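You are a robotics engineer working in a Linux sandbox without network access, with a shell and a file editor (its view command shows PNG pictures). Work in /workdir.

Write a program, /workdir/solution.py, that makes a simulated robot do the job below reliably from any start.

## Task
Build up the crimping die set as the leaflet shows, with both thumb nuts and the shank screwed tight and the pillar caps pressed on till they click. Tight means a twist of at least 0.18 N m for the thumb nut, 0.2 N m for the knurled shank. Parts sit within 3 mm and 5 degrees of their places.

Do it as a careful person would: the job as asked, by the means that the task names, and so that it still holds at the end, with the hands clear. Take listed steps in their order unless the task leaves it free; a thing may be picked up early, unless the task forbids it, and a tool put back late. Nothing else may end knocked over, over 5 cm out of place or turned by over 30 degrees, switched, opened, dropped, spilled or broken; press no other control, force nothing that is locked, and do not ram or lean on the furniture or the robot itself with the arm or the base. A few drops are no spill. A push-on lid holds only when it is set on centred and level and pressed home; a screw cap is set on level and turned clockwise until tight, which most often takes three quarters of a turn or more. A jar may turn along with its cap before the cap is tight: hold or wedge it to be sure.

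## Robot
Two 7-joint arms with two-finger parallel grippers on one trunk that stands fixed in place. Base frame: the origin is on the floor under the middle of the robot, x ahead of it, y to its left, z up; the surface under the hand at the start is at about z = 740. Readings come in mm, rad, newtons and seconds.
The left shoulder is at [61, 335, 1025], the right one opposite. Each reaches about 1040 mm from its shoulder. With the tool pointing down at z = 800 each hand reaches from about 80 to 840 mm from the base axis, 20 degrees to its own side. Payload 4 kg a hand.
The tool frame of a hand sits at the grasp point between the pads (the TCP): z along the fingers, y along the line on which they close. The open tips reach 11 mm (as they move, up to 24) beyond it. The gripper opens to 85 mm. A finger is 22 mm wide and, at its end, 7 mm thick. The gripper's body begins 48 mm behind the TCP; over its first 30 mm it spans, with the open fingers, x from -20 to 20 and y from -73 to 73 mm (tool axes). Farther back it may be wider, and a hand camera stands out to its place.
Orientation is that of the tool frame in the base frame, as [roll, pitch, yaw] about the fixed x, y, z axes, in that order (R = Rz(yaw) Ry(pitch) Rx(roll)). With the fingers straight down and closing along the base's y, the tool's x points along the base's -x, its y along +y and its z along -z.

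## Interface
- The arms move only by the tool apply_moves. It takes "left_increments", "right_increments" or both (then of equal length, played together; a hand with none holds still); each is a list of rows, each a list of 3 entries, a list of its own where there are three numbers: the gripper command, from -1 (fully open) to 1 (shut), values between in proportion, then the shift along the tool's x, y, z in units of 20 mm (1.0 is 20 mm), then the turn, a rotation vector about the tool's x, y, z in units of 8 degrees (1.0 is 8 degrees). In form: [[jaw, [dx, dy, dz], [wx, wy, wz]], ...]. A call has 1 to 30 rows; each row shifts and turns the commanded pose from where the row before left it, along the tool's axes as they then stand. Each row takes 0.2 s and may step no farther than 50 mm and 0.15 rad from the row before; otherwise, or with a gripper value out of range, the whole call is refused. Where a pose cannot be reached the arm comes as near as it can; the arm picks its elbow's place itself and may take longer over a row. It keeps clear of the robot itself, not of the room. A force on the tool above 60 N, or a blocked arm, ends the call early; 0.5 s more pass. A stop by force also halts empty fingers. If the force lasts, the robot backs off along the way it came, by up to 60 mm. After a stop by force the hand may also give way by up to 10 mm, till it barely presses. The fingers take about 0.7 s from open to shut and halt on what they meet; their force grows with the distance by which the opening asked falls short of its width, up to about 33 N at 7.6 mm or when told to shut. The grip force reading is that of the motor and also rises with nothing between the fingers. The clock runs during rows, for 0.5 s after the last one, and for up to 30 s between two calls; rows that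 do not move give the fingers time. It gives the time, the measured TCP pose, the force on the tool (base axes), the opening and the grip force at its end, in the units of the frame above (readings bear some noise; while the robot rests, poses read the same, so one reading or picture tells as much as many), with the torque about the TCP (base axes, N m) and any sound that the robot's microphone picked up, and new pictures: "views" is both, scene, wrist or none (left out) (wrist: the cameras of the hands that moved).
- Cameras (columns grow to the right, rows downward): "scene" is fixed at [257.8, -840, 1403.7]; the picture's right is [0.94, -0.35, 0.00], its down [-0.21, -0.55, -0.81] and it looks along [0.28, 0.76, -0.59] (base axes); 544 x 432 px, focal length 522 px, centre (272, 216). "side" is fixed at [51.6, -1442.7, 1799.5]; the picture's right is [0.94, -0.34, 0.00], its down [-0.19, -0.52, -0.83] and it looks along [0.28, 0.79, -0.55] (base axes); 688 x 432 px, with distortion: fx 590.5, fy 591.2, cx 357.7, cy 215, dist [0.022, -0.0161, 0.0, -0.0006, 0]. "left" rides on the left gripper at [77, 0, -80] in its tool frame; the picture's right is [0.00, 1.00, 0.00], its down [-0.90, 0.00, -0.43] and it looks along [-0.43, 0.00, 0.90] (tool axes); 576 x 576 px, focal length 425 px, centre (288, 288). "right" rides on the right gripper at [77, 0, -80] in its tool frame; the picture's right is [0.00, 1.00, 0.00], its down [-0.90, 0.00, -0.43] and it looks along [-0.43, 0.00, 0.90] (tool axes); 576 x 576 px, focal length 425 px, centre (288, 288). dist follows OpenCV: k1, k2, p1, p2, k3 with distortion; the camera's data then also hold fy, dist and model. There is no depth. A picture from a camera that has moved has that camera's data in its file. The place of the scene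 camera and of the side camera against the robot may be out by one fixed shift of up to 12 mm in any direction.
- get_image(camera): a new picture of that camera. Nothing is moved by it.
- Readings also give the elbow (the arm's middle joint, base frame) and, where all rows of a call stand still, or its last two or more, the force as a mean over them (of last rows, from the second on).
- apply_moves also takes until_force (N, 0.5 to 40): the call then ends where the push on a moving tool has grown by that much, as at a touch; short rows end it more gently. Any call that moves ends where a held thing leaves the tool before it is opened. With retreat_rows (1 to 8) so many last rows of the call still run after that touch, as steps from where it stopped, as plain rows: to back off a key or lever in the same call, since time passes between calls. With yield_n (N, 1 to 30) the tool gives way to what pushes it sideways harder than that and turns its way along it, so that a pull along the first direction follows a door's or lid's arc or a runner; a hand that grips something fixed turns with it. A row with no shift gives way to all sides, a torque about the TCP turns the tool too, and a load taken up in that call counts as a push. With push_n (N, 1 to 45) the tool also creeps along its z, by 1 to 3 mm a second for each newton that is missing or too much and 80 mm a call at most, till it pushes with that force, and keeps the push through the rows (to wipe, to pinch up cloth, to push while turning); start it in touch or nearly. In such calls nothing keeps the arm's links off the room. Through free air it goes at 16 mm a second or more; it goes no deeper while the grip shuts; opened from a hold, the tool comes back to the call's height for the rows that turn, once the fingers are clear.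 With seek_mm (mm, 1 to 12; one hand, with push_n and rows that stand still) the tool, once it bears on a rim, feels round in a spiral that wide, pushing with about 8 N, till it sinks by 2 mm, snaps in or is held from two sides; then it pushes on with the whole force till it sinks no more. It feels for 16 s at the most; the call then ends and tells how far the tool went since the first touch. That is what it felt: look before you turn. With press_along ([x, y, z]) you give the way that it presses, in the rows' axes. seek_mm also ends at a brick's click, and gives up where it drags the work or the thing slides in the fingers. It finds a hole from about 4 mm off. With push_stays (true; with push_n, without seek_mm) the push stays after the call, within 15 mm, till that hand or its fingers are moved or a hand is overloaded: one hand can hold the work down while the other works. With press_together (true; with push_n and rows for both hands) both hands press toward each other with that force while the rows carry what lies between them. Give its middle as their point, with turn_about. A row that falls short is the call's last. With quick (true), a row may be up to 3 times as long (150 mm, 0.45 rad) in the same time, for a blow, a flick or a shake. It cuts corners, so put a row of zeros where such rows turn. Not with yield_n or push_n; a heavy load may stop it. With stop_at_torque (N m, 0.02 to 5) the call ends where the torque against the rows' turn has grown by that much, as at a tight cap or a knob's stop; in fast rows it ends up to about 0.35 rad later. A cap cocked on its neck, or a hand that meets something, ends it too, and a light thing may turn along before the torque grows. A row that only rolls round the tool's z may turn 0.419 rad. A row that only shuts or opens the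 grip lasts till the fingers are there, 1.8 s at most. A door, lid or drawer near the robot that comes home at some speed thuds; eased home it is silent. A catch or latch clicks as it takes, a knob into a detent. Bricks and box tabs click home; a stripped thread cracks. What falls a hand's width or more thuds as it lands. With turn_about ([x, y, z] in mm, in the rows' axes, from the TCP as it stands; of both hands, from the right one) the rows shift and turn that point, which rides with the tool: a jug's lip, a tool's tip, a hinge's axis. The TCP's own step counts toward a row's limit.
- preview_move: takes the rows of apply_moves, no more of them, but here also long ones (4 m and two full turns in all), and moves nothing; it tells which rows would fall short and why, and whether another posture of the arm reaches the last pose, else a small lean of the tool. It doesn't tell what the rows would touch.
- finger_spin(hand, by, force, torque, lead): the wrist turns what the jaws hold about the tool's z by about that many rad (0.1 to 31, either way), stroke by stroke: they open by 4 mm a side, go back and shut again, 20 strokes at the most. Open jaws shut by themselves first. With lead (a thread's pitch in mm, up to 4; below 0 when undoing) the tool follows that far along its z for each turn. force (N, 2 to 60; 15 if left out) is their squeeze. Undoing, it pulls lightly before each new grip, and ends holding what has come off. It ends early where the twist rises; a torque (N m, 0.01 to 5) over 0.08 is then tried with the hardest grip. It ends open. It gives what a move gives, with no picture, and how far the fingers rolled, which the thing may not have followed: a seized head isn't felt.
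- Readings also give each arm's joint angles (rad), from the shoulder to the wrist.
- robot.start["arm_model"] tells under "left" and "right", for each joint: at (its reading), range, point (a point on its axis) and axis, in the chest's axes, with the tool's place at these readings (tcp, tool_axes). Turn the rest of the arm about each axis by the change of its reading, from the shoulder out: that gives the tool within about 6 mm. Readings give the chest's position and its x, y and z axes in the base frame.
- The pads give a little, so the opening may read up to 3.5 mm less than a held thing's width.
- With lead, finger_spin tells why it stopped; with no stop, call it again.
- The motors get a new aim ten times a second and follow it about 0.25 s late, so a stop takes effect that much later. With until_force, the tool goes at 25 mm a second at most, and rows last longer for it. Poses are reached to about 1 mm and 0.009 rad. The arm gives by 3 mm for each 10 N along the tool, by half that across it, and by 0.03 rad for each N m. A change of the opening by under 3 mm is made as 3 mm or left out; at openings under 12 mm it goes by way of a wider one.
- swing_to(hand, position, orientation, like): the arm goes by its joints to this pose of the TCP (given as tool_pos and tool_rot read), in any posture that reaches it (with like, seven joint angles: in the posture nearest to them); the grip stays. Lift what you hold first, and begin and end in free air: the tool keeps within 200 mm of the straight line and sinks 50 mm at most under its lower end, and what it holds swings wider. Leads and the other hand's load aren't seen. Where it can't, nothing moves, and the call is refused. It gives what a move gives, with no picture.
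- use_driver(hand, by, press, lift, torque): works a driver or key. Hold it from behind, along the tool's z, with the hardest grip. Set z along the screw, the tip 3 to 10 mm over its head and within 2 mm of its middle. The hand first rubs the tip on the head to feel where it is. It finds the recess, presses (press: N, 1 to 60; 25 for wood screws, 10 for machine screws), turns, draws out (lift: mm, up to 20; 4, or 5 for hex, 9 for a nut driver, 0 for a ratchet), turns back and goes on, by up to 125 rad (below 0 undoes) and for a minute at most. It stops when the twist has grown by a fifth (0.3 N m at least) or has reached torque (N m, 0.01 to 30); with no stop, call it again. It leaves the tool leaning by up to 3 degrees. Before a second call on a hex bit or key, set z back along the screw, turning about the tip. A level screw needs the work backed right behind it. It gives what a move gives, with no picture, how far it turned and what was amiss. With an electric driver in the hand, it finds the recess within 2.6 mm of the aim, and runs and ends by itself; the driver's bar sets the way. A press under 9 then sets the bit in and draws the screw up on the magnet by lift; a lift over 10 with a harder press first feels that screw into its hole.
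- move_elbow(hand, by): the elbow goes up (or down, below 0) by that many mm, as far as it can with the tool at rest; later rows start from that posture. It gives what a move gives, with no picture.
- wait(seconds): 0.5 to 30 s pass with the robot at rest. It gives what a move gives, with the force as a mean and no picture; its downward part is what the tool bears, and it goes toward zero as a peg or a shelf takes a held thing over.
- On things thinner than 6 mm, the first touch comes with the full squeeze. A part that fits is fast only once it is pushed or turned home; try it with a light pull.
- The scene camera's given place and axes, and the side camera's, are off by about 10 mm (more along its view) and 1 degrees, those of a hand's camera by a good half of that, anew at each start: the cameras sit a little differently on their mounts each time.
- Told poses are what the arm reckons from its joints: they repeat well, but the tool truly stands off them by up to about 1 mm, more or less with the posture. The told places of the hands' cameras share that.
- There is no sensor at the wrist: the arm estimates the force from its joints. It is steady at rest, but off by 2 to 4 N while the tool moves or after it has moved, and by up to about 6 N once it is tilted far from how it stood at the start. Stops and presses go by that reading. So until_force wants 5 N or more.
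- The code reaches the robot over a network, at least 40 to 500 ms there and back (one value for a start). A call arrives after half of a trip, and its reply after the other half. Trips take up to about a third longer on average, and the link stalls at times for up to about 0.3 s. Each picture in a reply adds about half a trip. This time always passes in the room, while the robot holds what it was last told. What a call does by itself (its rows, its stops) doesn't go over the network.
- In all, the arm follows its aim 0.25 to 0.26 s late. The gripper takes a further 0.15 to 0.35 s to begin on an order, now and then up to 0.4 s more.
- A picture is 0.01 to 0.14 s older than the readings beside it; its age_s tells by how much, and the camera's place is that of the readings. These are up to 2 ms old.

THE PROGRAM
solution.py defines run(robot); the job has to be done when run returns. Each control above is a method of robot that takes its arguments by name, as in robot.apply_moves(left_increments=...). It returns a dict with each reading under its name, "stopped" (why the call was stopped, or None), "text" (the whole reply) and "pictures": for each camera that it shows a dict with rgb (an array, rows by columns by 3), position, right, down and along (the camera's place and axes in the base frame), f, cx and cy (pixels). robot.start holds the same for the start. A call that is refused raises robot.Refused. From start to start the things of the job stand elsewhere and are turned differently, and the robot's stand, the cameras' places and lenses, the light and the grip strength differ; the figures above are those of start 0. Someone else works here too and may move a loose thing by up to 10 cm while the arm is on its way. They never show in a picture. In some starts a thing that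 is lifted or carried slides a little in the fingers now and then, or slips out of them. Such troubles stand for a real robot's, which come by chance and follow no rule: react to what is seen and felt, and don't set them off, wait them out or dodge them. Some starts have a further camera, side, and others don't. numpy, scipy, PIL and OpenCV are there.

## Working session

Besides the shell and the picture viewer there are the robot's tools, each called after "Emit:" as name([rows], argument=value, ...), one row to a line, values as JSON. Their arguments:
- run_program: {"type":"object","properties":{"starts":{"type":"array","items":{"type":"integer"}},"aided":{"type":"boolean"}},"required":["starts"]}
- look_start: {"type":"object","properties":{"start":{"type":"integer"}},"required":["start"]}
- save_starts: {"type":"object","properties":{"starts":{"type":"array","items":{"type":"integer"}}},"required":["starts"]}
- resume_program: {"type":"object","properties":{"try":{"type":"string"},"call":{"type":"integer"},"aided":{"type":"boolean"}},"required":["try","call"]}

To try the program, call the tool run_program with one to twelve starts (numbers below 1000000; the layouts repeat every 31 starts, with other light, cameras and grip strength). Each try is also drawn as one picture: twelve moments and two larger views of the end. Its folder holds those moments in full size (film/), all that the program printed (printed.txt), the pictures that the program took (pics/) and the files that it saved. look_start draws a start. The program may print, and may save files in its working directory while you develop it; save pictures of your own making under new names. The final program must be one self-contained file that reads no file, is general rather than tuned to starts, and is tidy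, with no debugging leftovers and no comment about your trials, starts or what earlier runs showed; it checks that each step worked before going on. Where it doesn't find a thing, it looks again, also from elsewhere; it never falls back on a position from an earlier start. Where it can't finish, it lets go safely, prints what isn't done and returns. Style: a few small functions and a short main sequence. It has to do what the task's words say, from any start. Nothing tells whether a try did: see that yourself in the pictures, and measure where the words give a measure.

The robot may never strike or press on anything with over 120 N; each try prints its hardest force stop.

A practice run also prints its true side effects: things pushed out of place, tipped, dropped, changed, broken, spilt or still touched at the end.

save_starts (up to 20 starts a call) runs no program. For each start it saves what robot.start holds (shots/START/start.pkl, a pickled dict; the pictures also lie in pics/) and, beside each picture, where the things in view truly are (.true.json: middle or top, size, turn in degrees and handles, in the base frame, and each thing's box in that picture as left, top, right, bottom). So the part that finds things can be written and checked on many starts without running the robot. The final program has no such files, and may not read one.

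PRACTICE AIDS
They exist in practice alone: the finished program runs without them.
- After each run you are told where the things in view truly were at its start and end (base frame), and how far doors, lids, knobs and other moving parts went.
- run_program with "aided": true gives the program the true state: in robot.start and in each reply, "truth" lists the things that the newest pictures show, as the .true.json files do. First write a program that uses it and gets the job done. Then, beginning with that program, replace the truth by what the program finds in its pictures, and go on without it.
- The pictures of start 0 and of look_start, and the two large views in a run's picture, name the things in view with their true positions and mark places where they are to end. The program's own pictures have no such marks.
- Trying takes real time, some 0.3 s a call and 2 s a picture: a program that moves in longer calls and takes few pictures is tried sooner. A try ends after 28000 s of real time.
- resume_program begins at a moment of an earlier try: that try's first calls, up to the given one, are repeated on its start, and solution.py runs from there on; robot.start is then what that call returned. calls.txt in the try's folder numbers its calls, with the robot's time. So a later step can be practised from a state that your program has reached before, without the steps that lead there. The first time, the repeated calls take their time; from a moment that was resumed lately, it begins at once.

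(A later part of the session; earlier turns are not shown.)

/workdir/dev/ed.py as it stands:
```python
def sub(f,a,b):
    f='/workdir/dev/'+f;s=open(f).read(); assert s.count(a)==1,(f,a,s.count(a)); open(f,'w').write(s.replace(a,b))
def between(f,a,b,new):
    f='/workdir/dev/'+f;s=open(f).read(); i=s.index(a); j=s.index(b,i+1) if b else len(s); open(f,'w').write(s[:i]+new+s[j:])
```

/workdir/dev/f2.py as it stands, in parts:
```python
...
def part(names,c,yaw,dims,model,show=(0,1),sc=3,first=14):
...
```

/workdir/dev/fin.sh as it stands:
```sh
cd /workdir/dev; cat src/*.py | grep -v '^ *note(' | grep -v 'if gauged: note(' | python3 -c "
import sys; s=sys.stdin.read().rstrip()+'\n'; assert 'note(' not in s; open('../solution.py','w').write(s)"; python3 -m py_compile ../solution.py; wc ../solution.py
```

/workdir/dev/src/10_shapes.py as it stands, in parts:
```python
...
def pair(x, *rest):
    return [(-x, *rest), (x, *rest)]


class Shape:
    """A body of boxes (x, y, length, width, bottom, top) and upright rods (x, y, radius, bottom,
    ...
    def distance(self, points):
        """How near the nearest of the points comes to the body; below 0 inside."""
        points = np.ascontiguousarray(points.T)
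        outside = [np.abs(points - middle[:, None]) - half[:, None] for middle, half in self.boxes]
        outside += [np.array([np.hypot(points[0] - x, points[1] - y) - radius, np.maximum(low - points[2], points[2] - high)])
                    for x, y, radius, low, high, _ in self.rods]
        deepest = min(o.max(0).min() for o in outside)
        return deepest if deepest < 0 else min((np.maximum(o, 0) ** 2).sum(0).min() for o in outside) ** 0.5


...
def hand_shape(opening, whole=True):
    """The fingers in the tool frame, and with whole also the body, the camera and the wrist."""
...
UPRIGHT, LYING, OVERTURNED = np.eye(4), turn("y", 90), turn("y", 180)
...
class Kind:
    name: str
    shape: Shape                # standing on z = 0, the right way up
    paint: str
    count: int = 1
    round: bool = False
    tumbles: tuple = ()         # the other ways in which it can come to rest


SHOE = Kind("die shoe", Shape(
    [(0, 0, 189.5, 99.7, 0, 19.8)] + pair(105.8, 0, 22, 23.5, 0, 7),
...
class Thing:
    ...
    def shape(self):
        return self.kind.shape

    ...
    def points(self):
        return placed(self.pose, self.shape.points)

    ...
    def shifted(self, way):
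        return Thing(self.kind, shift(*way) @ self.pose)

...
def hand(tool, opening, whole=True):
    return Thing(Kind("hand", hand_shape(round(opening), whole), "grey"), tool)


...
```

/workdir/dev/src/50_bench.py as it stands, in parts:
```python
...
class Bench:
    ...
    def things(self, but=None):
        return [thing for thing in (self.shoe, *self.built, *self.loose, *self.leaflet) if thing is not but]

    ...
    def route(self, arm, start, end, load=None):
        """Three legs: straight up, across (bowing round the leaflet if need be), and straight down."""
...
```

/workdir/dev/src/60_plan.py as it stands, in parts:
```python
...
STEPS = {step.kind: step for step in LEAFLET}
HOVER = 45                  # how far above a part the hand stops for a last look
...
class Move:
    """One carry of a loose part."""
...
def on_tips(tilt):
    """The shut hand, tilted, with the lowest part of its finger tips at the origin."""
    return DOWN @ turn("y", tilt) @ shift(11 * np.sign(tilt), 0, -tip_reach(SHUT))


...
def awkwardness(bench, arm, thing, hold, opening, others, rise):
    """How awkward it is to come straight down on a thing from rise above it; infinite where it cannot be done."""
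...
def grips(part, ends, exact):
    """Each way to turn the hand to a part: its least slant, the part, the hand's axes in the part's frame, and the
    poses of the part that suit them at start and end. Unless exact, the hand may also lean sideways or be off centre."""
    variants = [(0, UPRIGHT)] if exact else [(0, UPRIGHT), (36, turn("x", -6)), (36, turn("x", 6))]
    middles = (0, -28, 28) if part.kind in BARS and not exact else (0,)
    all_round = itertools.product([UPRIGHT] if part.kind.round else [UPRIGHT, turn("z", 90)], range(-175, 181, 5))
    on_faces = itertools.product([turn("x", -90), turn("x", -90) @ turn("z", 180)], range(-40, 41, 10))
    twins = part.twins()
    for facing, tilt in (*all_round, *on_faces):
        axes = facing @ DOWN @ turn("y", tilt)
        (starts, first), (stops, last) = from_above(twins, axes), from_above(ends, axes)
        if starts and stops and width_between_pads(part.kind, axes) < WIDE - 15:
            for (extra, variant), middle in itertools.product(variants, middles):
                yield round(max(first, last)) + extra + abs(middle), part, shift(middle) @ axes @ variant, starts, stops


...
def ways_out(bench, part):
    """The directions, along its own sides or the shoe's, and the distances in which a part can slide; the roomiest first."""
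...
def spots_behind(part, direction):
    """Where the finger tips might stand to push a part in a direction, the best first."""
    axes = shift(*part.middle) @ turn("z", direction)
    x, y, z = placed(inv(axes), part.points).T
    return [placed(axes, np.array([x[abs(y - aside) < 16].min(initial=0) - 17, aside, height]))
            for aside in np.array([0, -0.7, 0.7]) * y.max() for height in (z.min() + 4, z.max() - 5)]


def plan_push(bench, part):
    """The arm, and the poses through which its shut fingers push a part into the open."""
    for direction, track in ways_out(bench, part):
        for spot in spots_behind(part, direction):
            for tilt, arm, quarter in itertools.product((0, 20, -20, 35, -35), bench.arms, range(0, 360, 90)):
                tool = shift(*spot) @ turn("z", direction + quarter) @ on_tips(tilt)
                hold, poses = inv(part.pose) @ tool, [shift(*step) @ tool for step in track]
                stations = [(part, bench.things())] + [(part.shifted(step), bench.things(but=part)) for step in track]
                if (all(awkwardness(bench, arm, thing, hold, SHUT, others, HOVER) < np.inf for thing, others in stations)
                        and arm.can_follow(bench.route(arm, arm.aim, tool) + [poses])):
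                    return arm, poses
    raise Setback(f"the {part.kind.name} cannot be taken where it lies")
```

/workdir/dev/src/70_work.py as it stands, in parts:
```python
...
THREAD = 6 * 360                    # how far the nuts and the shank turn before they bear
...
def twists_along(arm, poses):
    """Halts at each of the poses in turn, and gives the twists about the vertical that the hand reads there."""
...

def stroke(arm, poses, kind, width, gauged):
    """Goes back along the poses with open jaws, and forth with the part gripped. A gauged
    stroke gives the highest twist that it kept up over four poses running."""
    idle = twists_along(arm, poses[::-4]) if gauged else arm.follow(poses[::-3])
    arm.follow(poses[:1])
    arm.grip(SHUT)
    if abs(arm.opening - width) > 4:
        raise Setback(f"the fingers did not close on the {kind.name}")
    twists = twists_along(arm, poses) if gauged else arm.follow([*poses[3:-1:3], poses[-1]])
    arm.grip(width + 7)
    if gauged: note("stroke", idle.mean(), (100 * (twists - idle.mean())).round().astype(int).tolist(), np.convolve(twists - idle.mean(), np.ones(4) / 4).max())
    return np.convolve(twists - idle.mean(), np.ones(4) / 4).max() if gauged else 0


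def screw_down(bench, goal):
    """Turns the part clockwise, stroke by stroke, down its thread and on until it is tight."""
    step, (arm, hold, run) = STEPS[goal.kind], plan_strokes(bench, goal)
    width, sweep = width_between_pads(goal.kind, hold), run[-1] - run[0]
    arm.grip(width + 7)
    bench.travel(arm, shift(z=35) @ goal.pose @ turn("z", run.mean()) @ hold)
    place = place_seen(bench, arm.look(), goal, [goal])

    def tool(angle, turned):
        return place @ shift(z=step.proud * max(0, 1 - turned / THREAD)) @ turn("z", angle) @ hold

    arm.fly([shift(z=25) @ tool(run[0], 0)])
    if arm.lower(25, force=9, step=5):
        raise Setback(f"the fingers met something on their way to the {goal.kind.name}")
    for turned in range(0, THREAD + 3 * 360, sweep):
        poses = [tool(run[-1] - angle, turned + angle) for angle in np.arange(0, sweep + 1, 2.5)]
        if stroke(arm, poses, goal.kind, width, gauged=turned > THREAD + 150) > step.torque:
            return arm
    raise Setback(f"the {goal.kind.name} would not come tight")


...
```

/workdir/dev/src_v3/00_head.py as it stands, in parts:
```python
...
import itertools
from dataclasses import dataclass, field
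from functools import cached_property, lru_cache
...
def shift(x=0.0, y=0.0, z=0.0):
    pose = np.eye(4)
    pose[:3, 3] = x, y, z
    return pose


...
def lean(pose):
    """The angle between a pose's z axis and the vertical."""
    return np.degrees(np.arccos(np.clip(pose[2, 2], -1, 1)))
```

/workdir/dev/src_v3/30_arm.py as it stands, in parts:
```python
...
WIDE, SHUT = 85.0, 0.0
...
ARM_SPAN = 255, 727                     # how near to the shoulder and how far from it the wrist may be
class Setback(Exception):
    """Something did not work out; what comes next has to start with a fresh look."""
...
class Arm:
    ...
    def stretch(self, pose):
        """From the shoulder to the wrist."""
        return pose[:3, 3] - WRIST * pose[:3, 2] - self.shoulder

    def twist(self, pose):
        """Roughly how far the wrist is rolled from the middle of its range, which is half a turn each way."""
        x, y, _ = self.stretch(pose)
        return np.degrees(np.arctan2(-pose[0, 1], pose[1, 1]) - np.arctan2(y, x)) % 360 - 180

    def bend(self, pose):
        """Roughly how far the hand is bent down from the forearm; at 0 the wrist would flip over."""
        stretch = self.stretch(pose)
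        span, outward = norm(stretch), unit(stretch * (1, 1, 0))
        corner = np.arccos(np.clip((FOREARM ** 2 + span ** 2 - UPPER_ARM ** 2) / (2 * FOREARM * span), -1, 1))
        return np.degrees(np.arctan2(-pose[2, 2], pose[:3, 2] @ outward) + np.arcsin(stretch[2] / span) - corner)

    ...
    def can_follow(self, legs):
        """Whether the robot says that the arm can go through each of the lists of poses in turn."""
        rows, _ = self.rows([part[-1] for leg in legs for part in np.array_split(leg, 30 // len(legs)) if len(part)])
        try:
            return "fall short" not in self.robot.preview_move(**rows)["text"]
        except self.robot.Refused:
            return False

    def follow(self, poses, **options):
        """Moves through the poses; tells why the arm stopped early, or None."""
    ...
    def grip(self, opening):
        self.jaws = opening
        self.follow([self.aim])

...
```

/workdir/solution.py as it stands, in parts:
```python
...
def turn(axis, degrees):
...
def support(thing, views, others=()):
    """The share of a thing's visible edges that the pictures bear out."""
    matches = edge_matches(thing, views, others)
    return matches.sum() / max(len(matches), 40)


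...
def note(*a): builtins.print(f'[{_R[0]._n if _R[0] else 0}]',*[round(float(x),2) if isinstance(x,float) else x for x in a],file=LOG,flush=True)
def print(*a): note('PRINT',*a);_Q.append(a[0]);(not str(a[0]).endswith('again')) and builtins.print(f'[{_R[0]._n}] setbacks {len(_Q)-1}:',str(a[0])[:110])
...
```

Emit:
resume_program(try="032_start42", call=224)

```text
start 42: the program ran to its end; ended at 499 s after 49 calls; force stops 0; side effects: none; picture: runs/036_start42/film.png
truly, at the start (base frame, mm): brass strip guide middle [532.0, 197.0, 745.0], turned 12.0 degrees; punch plate middle [694.0, -500.0, 763.0], turned -35.0 degrees; backing plate middle [371.0, -144.0, 745.0], turned -130.0 degrees; grooved anvil middle [689.0, 246.0, 751.0], turned -70.0 degrees; blue die spring middle [652.0, 119.0, 762.0], turned 152.0 degrees; curling punch middle [612.0, -353.0, 763.0], turned -16.0 degrees; grooved anvil middle [716.0, -44.0, 751.0], turned -79.0 degrees; blue die spring middle [621.0, 177.0, 762.0], turned -85.0 degrees; curling punch middle [597.0, -216.0, 763.0], turned -47.0 degrees; thumb nut middle [693.0, 61.0, 747.0], turned -77.0 degrees; red pillar cap middle [668.0, -212.0, 749.0], turned -164.0 degrees; thumb nut middle [545.0, 145.0, 747.0], turned 100.0 degrees; red pillar cap middle [662.0, -273.0, 749.0], turned 31.0 degrees; knurled shank middle [589.0, 302.0, 756.0], turned -163.0 degrees; crimping die set leaflet middle [861.0, 0.0, 873.0], turned -88.0 degrees
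truly, at the end (base frame, mm): brass strip guide middle [532.0, 197.0, 745.0], turned 12.0 degrees; punch plate middle [694.0, -500.0, 763.0], turned -35.0 degrees; backing plate middle [371.0, -144.0, 745.0], turned -130.0 degrees; grooved anvil middle [635.0, -28.0, 763.0], turned -90.0 degrees; curling punch middle [612.0, -353.0, 763.0], turned -16.0 degrees; grooved anvil middle [635.0, -71.0, 763.0], turned -90.0 degrees; blue die spring middle [621.0, 177.0, 762.0], turned -85.0 degrees; curling punch middle [597.0, -216.0, 763.0], turned -47.0 degrees; thumb nut middle [693.0, 61.0, 747.0], turned -77.0 degrees; red pillar cap middle [668.0, -212.0, 749.0], turned -164.0 degrees; thumb nut middle [545.0, 145.0, 747.0], turned 100.0 degrees; red pillar cap middle [662.0, -273.0, 749.0], turned 31.0 degrees; knurled shank middle [589.0, 302.0, 756.0], turned -163.0 degrees
[47] setbacks 0: ok
[]
```

Emit:
resume_program(try="019_start9", call=1186)

```text
start 9: the program ran to its end; ended at 2967 s after 83 calls; force stops 0; side effects: none; picture: runs/037_start9/film.png
truly, at the start (base frame, mm): brass strip guide middle [674.0, 200.0, 745.0], turned -71.0 degrees; punch plate middle [603.0, -321.0, 763.0], turned 49.0 degrees; backing plate middle [710.0, -128.0, 745.0], turned 81.0 degrees; grooved anvil middle [412.0, 100.0, 751.0], turned 103.0 degrees; blue die spring middle [748.0, 14.0, 762.0], turned 15.0 degrees; curling punch middle [733.0, -33.0, 763.0], turned -124.0 degrees; grooved anvil middle [680.0, 83.0, 751.0], turned -155.0 degrees; blue die spring middle [514.0, 53.0, 762.0], turned 80.0 degrees; curling punch middle [464.0, -36.0, 763.0], turned 111.0 degrees; thumb nut middle [552.0, 285.0, 747.0], turned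 74.0 degrees; red pillar cap middle [669.0, -442.0, 749.0], turned 114.0 degrees; thumb nut middle [385.0, 255.0, 747.0], turned -165.0 degrees; red pillar cap middle [428.0, -346.0, 749.0], turned -165.0 degrees; knurled shank middle [503.0, 197.0, 756.0], turned 176.0 degrees; crimping die set leaflet middle [917.0, -104.0, 873.0], turned -86.0 degrees
truly, at the end (base frame, mm): brass strip guide middle [585.0, -50.0, 765.0], turned -90.0 degrees; punch plate middle [636.0, -50.0, 828.0], turned 90.0 degrees; backing plate middle [636.0, -50.0, 834.0], turned -90.0 degrees; grooved anvil middle [636.0, -28.0, 763.0], turned 90.0 degrees; blue die spring middle [636.0, -120.0, 782.0], turned -8.0 degrees; curling punch middle [636.0, -72.0, 806.0], turned 116.0 degrees; grooved anvil middle [636.0, -72.0, 763.0], turned -90.0 degrees; blue die spring middle [636.0, 20.0, 782.0], turned 117.0 degrees; curling punch middle [635.0, -28.0, 806.0], turned -147.0 degrees; thumb nut middle [585.0, -90.0, 777.0], turned -12.0 degrees; red pillar cap middle [669.0, -442.0, 749.0], turned 114.0 degrees; thumb nut middle [585.0, -10.0, 777.0], turned 145.0 degrees; red pillar cap middle [428.0, -346.0, 749.0], turned -165.0 degrees; knurled shank middle [503.0, 197.0, 756.0], turned 176.0 degrees
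[81] setbacks 0: ok
[]
```

```bash
cd /workdir/runs; for d in 036* 037*; do echo $d; grep -h 'PUSH\|pushed\|MOVE\|PRINT' $d/log.txt | cut -c1-200 | head -10; done
```

```text
036_start42
[1] PUSH [685.56 -38.25 751.37] [ -0.06 -70.     0.  ] right 0.0
[5] pushed None [1.5, 0.3, -2.4] [ -0.09 -69.66   0.17]
[23] == MOVE anvil[685, -104, 751] -> anvil[635, -72, 763] FIT right tilt 10 twist 7 70 spare 7 cost 16 cpu 0
[47] PRINT ok []
037_start9
[1] PUSH [550.31 -29.98 754.86] [ -5.05 129.9    0.  ] right 0.0
[6] pushed None [1.1, -2.1, 0.5] [ -5.81 129.54   0.1 ]
[24] == MOVE backP[547, 95, 755]L90 -> backP[420, 0, 755]L52 STAGE right tilt 90 twist 51 -7 spare 14 cost 15 cpu 1
[57] == MOVE backP[410, 4, 745] -> backP[635, -50, 834] FIT right tilt 0 twist 17 64 spare 14 cost 6 cpu 0
[81] PRINT ok []
```

```bash
cd /workdir/dev; export OMP_NUM_THREADS=1; python3 - <<'E'
from ed import *
sub('src/60_plan.py','''    for direction, track in ways_out(bench, part):
''','''    slants = [on_tips(tilt) for tilt in (0, 20, -20, 35, -35)] + [turn("x", tilt) @ on_tips(0) for tilt in (35, -35)]
    for direction, track in ways_out(bench, part):
''')
sub('src/60_plan.py','for tilt, arm, quarter in itertools.product((0, 20, -20, 35, -35), bench.arms','for slant, arm, quarter in itertools.product(slants, bench.arms')
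sub('src/60_plan.py','direction + quarter) @ on_tips(tilt)','direction + quarter) @ slant')
E
python3 - <<'E'
from mc import *
from multiprocessing import Pool
Pool(2).map(job,[49,64,101,119,93,147,66,117,120,69,123],1)
E
sh fin.sh; awk 'length>120 {print FILENAME": "FNR": "length}' ../solution.py | wc -l;  awk 'length>120 {print FNR": "$0}' ../solution.py
```

```text
49 drag spring[737, -43, 752]L90 [42. 70. 12.] 1 s [66.53 21.77  0.  ]
64 drag cap[685, -73, 751]L90 [23. 69. 11.] 1 s [64.18 27.95  0.  ]
119 drag cap[682, 20, 749] [30. 65.  9.] 4 s [-30.  -0.   0.]
101 FAIL cap[683, 65, 749]L180 [-14.  66.   9.] 3 s 
93 drag cap[661, -67, 771]L90 [-84.  45.  31.] 1 s [ 0. 70.  0.]
147 FAIL cap[699, 2, 771]L90 [-3. 32. 31.] 3 s 
66 FAIL cap[609, -193, 769] [42. -7. 29.] 0 s 
117 FAIL cap[620, 98, 769] [-47.   3.  29.] 1 s 
69 FAIL punch[661, -80, 766]L84 [80. -6. 26.] 2 s 
123 FAIL punch[652, -23, 766]L84 [ 22. -15.  26.] 3 s 
120 FAIL shank[613, 106, 776] [-55.  -4.  36.] 0 s 
 1532  9383 74532 ../solution.py
18
155:         outside += [np.array([np.hypot(points[0] - x, points[1] - y) - radius, np.maximum(low - points[2], points[2] - high)])
204: GUIDE = Kind("brass strip guide", Shape([(0, 0, 109.7, 19.8, 0, 9.9)], holes=pair(40, 0, 3.6, 9.9) + pair(40, 0, 3.6, 0)),
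206: NUT = Kind("thumb nut", Shape(rods=[(0, 0, 12.6, 5, 15, 0.2), (0, 0, 7.4, 0, 5, 0)], holes=[(0, 0, 3.7, 15), (0, 0, 3.7, 0)]),
212:     [hole for z in (0, 14) for hole in pair(70, 0, 6.3, z) + pair(22, 0, 4.3, z)]), "grey", tumbles=(turn("x", 90), turn("x", 119.5)))
216:     [(0, 0, 99.8, 29.6, 0, 9.8)], holes=[hole for z in (0, 9.8) for hole in pair(42, 0, 3.6, z) + [(0, 0, 4.9, z)]]), "grey",
218: SHANK = Kind("knurled shank", Shape(rods=[(0, 0, 13.1, 0, 31.9, 0.6)], holes=[(0, 0, 4.6, 0)]), "grey", 1, True, (LYING, OVERTURNED))
219: CAP = Kind("red pillar cap", Shape(rods=[(0, 0, 10.9, 1.1, 17.7, 0.4), (0, 0, 9.8, 0, 1.1, 0)], holes=[(0, 0, 6.5, 0)]), "red", 2, True, (LYING, OVERTURNED))
561:         return ARM_SPAN[0] < norm(self.stretch(pose)) < ARM_SPAN[1] and abs(self.twist(pose)) < 160 and self.bend(pose) > 3
716:     for yaw, tilt, x, y in ((0, 20, 0, 0), (0, 0, -20, 70), (0, 0, -20, -70), (90, 0, 0, 0), (180, 0, 0, 0), (270, 0, 0, 0)):
808:     """For each way that a part might lie on the die set: how well it overlays the maps where it does so best, and the part there."""
884:             across = [shift(x=-bow * np.sin(angle)) @ pose for angle, pose in zip(np.linspace(np.pi, 0, len(direct)), direct)]
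929:         part = max((fit(Thing(goal.kind, shift(z=up) @ goal.pose), views, known, (0.5, 0.5, 2, 0.3, 0.3, 1)) for up in (0, 3, 6)),
1084:     poses of the part that suit them at start and end. Unless exact, the hand may also lean sideways or be off centre."""
1111:                     yield Move(part, arm, hold, start, end, fits, spare, taking + setting + 28 / spare + slant / 4 + sunk)
1199:     """The directions, along its own sides or the shoe's, and the distances in which a part can slide; the roomiest first."""
1227:                 if (all(awkwardness(bench, arm, thing, hold, SHUT, others, HOVER) < np.inf for thing, others in stations)
1270:     if support(slid, [view], others) > support(expected, [view], others) + 0.2 and np.abs(slid.points - expected.points).max() > 1.5:
1477:         if part.kind is goal.kind and norm(miss[:2]) < 2 and miss[2] < STEPS[goal.kind].proud + 2 and lean(part.pose) < 4:
```

```bash
cd /workdir/dev; export OMP_NUM_THREADS=1; python3 - <<'E'
from ed import *
S='src/10_shapes.py'
sub(S,'''        points = np.ascontiguousarray(points.T)
''','''        xs, ys, zs = points = np.ascontiguousarray(points.T)
''')
sub(S,'np.hypot(points[0] - x, points[1] - y) - radius, np.maximum(low - points[2], points[2] - high)','np.hypot(xs - x, ys - y) - radius, np.maximum(low - zs, zs - high)')
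sub(S,'''    shape: Shape                # standing on z = 0, the right way up
    paint: str
''','''    paint: str
    shape: Shape                # standing on z = 0, the right way up
''')
sub(S,'Kind("hand", hand_shape(round(opening), whole), "grey")','Kind("hand", "grey", hand_shape(round(opening), whole))')
between(S,'SHOE = Kind(','PARTS = ','''SHOE = Kind("die shoe", "grey",
            Shape(boxes=[(0, 0, 189.5, 99.7, 0, 19.8)] + pair(105.8, 0, 22, 23.5, 0, 7),
                  rods=pair(70, 18, 6, 19.8, 95, 2) + pair(40, -32, 2.9, 19.8, 42, 1),
                  pockets=pair(22, 17.9, 21.4, 31.5, 19.8)))
BOARD = Kind("leaflet", "grey", Shape(boxes=[(149, 0, 298, 420, -3, 0)]))
FOOT = Kind("foot of the leaflet", "grey", Shape(boxes=[(97, 0, 194, 420, 0, 2)]))
STAND = Kind("wooden stand", "yellow", Shape(boxes=[(0, 0, 89.6, 35.8, 0, 30)], holes=pair(24, 0, 4.8, 30)))
ANVIL = Kind("grooved anvil", "grey",
             Shape(boxes=[(0, 0, 19.6, 29.5, 0, 18)] + pair(6.8, 0, 3.8, 27.7, 18, 22.5)),
             count=2, tumbles=(LYING, LYING @ turn("z", 90), OVERTURNED))
GUIDE = Kind("brass strip guide", "yellow",
             Shape(boxes=[(0, 0, 109.7, 19.8, 0, 9.9)], holes=pair(40, 0, 3.6, 9.9) + pair(40, 0, 3.6, 0)),
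             tumbles=(turn("x", 90),))
NUT = Kind("thumb nut", "grey",
           Shape(rods=[(0, 0, 12.6, 5, 15, 0.2), (0, 0, 7.4, 0, 5, 0)], holes=[(0, 0, 3.7, 15), (0, 0, 3.7, 0)]),
           count=2, round=True, tumbles=(LYING, OVERTURNED))
SPRING = Kind("blue die spring", "blue",
              Shape(rods=[(0, 0, 12.25, 0, 45, 0)], holes=[(0, 0, 6.8, 45), (0, 0, 6.8, 0)]),
              count=2, round=True, tumbles=(LYING,))
PLATE = Kind("punch plate", "grey",
             Shape(boxes=[(0, 0, 175.8, 44, 0, 14)], rods=[(0, 0, 3.9, 14, 46, 0.7)] + pair(42, 0, 2.8, 14, 32, 0.7),
                   holes=[hole for z in (0, 14) for hole in pair(70, 0, 6.3, z) + pair(22, 0, 4.3, z)]),
             tumbles=(turn("x", 90), turn("x", 119.5)))
PUNCH = Kind("curling punch", "grey",
             Shape(rods=[(0, 0, 7.4, 36, 46, 0.4), (0, 0, 3.9, 0, 36, 0)]),
             count=2, round=True, tumbles=(turn("y", 84.5),))
BACKING = Kind("backing plate", "grey",
               Shape(boxes=[(0, 0, 99.8, 29.6, 0, 9.8)],
                     holes=[hole for z in (0, 9.8) for hole in pair(42, 0, 3.6, z) + [(0, 0, 4.9, z)]]),
               tumbles=(turn("x", 90),))
SHANK = Kind("knurled shank", "grey",
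             Shape(rods=[(0, 0, 13.1, 0, 31.9, 0.6)], holes=[(0, 0, 4.6, 0)]),
             round=True, tumbles=(LYING, OVERTURNED))
CAP = Kind("red pillar cap", "red",
           Shape(rods=[(0, 0, 10.9, 1.1, 17.7, 0.4), (0, 0, 9.8, 0, 1.1, 0)], holes=[(0, 0, 6.5, 0)]),
           count=2, round=True, tumbles=(LYING, OVERTURNED))
''')
sub('src/30_arm.py','''        return ARM_SPAN[0] < norm(self.stretch(pose)) < ARM_SPAN[1] and abs(self.twist(pose)) < 160 and self.bend(pose) > 3
''','''        return (ARM_SPAN[0] < norm(self.stretch(pose)) < ARM_SPAN[1]
                and abs(self.twist(pose)) < 160 and self.bend(pose) > 3)
''')
sub('src/40_calib.py','''(0, 0, -20, -70), (90, 0''','''(0, 0, -20, -70),
                            (90, 0''')
B='src/50_bench.py'
sub(B,'"""For each way that a part might lie on the die set: how well it overlays the maps where it does so best, and the part there."""','"""For each way that a part might lie on the die set: its best score on the edge maps, and the part there."""')
sub(B,'''            across = [shift(x=-bow * np.sin(angle)) @ pose for angle, pose in zip(np.linspace(np.pi, 0, len(direct)), direct)]
''','''            bulge = bow * np.sin(np.linspace(np.pi, 0, len(direct)))
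            across = [shift(x=-back) @ pose for back, pose in zip(bulge, direct)]
''')
sub(B,'Thing(goal.kind, shift(z=up) @ goal.pose)','goal.shifted((0, 0, up))')
P='src/60_plan.py'
sub(P,'''    """Each way to turn the hand to a part: its least slant, the part, the hand's axes in the part's frame, and the
    poses of the part that suit them at start and end. Unless exact, the hand may also lean sideways or be off centre."""''','''    """Each way to turn the hand to a part: its least slant, the part, the hand's axes in the part's
    frame, and the poses of the part that suit them at start and end. Unless exact, the hand may
    also lean sideways or be off centre."""''')
sub(P,'''                    yield Move(part, arm, hold, start, end, fits, spare, taking + setting + 28 / spare + slant / 4 + sunk)
''','''                    cost = taking + setting + 28 / spare + slant / 4 + sunk
                    yield Move(part, arm, hold, start, end, fits, spare, cost)
''')
sub(P,'''"""The directions, along its own sides or the shoe's, and the distances in which a part can slide; the roomiest first."""''','''"""The directions and tracks on which a part can slide along its own sides or the shoe's, the roomiest first."""''')
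sub(P,'''                hold, poses = inv(part.pose) @ tool, [shift(*step) @ tool for step in track]
                stations = [(part, bench.things())] + [(part.shifted(step), bench.things(but=part)) for step in track]
                if (all(awkwardness(bench, arm, thing, hold, SHUT, others, HOVER) < np.inf for thing, others in stations)
                        and arm.can_follow(bench.route(arm, arm.aim, tool) + [poses])):
''','''                hold, poses = inv(part.pose) @ tool, [shift(*step) @ tool for step in track]
                costs = (awkwardness(bench, arm, thing, hold, SHUT, others, HOVER) for thing, others in stations)
                if np.inf not in costs and arm.can_follow(bench.route(arm, arm.aim, tool) + [poses]):
''')
sub(P,'''        for spot in spots_behind(part, direction):
''','''        stations = [(part, bench.things())] + [(part.shifted(step), bench.things(but=part)) for step in track]
        for spot in spots_behind(part, direction):
''')
W='src/70_work.py'
sub(W,'''    if support(slid, [view], others) > support(expected, [view], others) + 0.2 and np.abs(slid.points - expected.points).max() > 1.5:
''','''    gain = support(slid, [view], others) - support(expected, [view], others)
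    if gain > 0.2 and np.abs(slid.points - expected.points).max() > 1.5:
''')
sub(W,'''        if part.kind is goal.kind and norm(miss[:2]) < 2 and miss[2] < STEPS[goal.kind].proud + 2 and lean(part.pose) < 4:
''','''        in_place = norm(miss[:2]) < 2 and miss[2] < STEPS[goal.kind].proud + 2 and lean(part.pose) < 4
        if part.kind is goal.kind and in_place:
''')
between(W,'def stroke(','def screw_down','''@contextmanager
def gripping(arm, kind, width):
    """Holds a part that is being screwed, and lets go of it whatever happens."""
    try:
        arm.grip(SHUT)
        if abs(arm.opening - width) > 4:
            raise Setback(f"the fingers did not close on the {kind.name}")
        yield
    finally:
        arm.grip(width + 7)


def quick_stroke(arm, poses, kind, width):
    """Goes back along the poses with open jaws, and forth with the part gripped."""
    arm.follow(poses[::-3])
    arm.follow(poses[:1])
    with gripping(arm, kind, width):
        arm.follow([*poses[3:-1:3], poses[-1]])


def gauged_stroke(arm, poses, kind, width):
    """A slow stroke; gives the highest twist that it kept up over four poses running."""
    idle = twists_along(arm, poses[::-4]).mean()
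    arm.follow(poses[:1])
    with gripping(arm, kind, width):
        twists = twists_along(arm, poses) - idle
    note("stroke", idle, (100 * twists).round().astype(int).tolist(), np.convolve(twists, np.ones(4) / 4).max())
    return np.convolve(twists, np.ones(4) / 4).max()


''')
sub(W,'''        if stroke(arm, poses, goal.kind, width, gauged=turned > THREAD + 150) > step.torque:
            return arm
''','''        if turned <= THREAD + 150:
            quick_stroke(arm, poses, goal.kind, width)
        elif (twist := gauged_stroke(arm, poses, goal.kind, width)) > step.torque:
            print(f"The {goal.kind.name} is tight at {twist:.2f} N m.")
            return arm
''')
sub('src/00_head.py','from dataclasses','from contextlib import contextmanager\nfrom dataclasses')
E
sh fin.sh; awk 'length>120 {print FNR": "$0}' ../solution.py; python3 - <<'E'
import re,ast,builtins
s=open('/workdir/solution.py').read()
print('blank runs',[s[:m.start()].count('\n') for m in re.finditer(r'\n{4,}',s)], 'trailing',len(re.findall(r' +\n',s)))
t=ast.parse(s)
defs={n.name for n in ast.walk(t) if isinstance(n,(ast.FunctionDef,ast.ClassDef))}|{a.asname or a.name for n in ast.walk(t) if isinstance(n,(ast.Import,ast.ImportFrom)) for a in n.names}
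used={n.id for n in ast.walk(t) if isinstance(n,ast.Name) and isinstance(n.ctx,ast.Load)}|{n.attr for n in ast.walk(t) if isinstance(n,ast.Attribute)}
stored={n.id for n in ast.walk(t) if isinstance(n,ast.Name) and isinstance(n.ctx,ast.Store)}|{a.arg for a in ast.walk(t) if isinstance(a,ast.arg)}
print('unused',defs-used,stored-used);print('undefined',{n.id for n in ast.walk(t) if isinstance(n,ast.Name)}-defs-stored-set(dir(builtins)))
import glob,numpy as np,types,sys
def mod(name,src):
    m=types.ModuleType(name);sys.modules[name]=m;exec(src,m.__dict__);return m
a=mod('a',s);b=mod('b',''.join(open(f).read() for f in sorted(glob.glob('src_v3/*.py'))))
for n in 'SHOE BOARD FOOT STAND ANVIL GUIDE NUT SPRING PLATE PUNCH BACKING SHANK CAP'.split():
    p,q=getattr(a,n),getattr(b,n);assert (p.name,p.paint,p.count,p.round)==(q.name,q.paint,q.count,q.round) and np.allclose(p.tumbles,q.tumbles) and np.allclose(p.shape.rims,q.shape.rims),n
E
tail -75 ../solution.py
```

```text
 1570  9437 75497 ../solution.py
blank runs [] trailing 0
unused {'field', '__init__'} {'_'}
undefined {'setback'}


def confirm(bench, arm, goal):
    """Checks in a picture that the part sits in its place."""
    arm.fly([shift(z=15) @ arm.aim])
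    view = arm.look()
    place = place_seen(bench, view, goal, [goal])
    seen = fit(Thing(goal.kind, place), [view], bench.things(), (0.5, 0.5, 3, 0.5, 0.5, 3), reaches=CLOSE_UP)
    miss = offset(place, seen.pose)
    if support(seen, [view], bench.things()) < 0.35 or norm(miss[:3]) > 3 or norm(miss[3:]) > 5:
        raise Setback(f"the {goal.kind.name} does not sit in its place")


def fetch(bench, goal):
    """Brings a loose part to its place, by way of the table where one move will not do. Gives
    the arm that is then above it, or None if the part was there already."""
    for part in bench.loose:
        miss = part.middle - goal.middle
        in_place = norm(miss[:2]) < 2 and miss[2] < STEPS[goal.kind].proud + 2 and lean(part.pose) < 4
        if part.kind is goal.kind and in_place:
            return bench.loose.remove(part)
    for _ in range(8):
        for arm in bench.arms:
            bench.withdraw(arm)
            arm.sounds = ""
        parts = [part for part in bench.loose if part.kind is goal.kind]
        if not parts:
            raise Setback(f"no {goal.kind.name} was found")
        if move := next_move(bench, goal):
            carry(bench, move)
            if move.fits:
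                return move.arm
        else:
            push_clear(bench, parts[0])
    raise Setback(f"the {goal.kind.name} could not be brought within reach of its place")


def install(bench, goal):
    """Fits, fastens and checks one part. After a setback it looks round and goes on from what it
    finds, until the same thing has gone wrong four times."""
    setbacks = []
    while goal not in bench.built:
        try:
            if setbacks:
                bench.survey(goal)
            arm = fetch(bench, goal)
            if STEPS[goal.kind].torque:
                arm = screw_down(bench, goal)
            elif goal.kind is CAP:
                arm = press_on(bench, goal)
            if arm:
                confirm(bench, arm, goal)
            bench.built.append(goal)
        except Setback as setback:
            setbacks.append(str(setback))
            if setbacks.count(str(setback)) == 4:
                raise
            print(f"{setback}; looking again")


def run(robot):
    arms, bench = [Arm(robot, "right"), Arm(robot, "left")], None
    try:
        for arm in arms:
            arm.park()
        bench = Bench(arms)
        bench.survey()
        for goal in goals(bench):
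            install(bench, goal)
        print("The die set is built.")
    except (Setback, robot.Refused) as setback:
        to_do = [step.kind.name for step in LEAFLET for _ in step.places][len(bench.built) if bench else 0:]
        print(f"Stopped: {setback}. Not done: {', '.join(to_do)}.")
    for arm in arms if bench else ():
        bench.withdraw(arm)
```

```bash
cd /workdir/dev; sed -i 's/import dataclass, field/import dataclass/' src/00_head.py; sh fin.sh; cp ../solution.py final_a.py; md5sum ../solution.py; grep -n 'open(\|pickle\|truth\|note' ../solution.py
```

```text
 1570  9436 75490 ../solution.py
1808cac21b25d9709ebec48e95bdc780  ../solution.py
1294:    """Grips the part, and notes how it sits in the fingers."""
```

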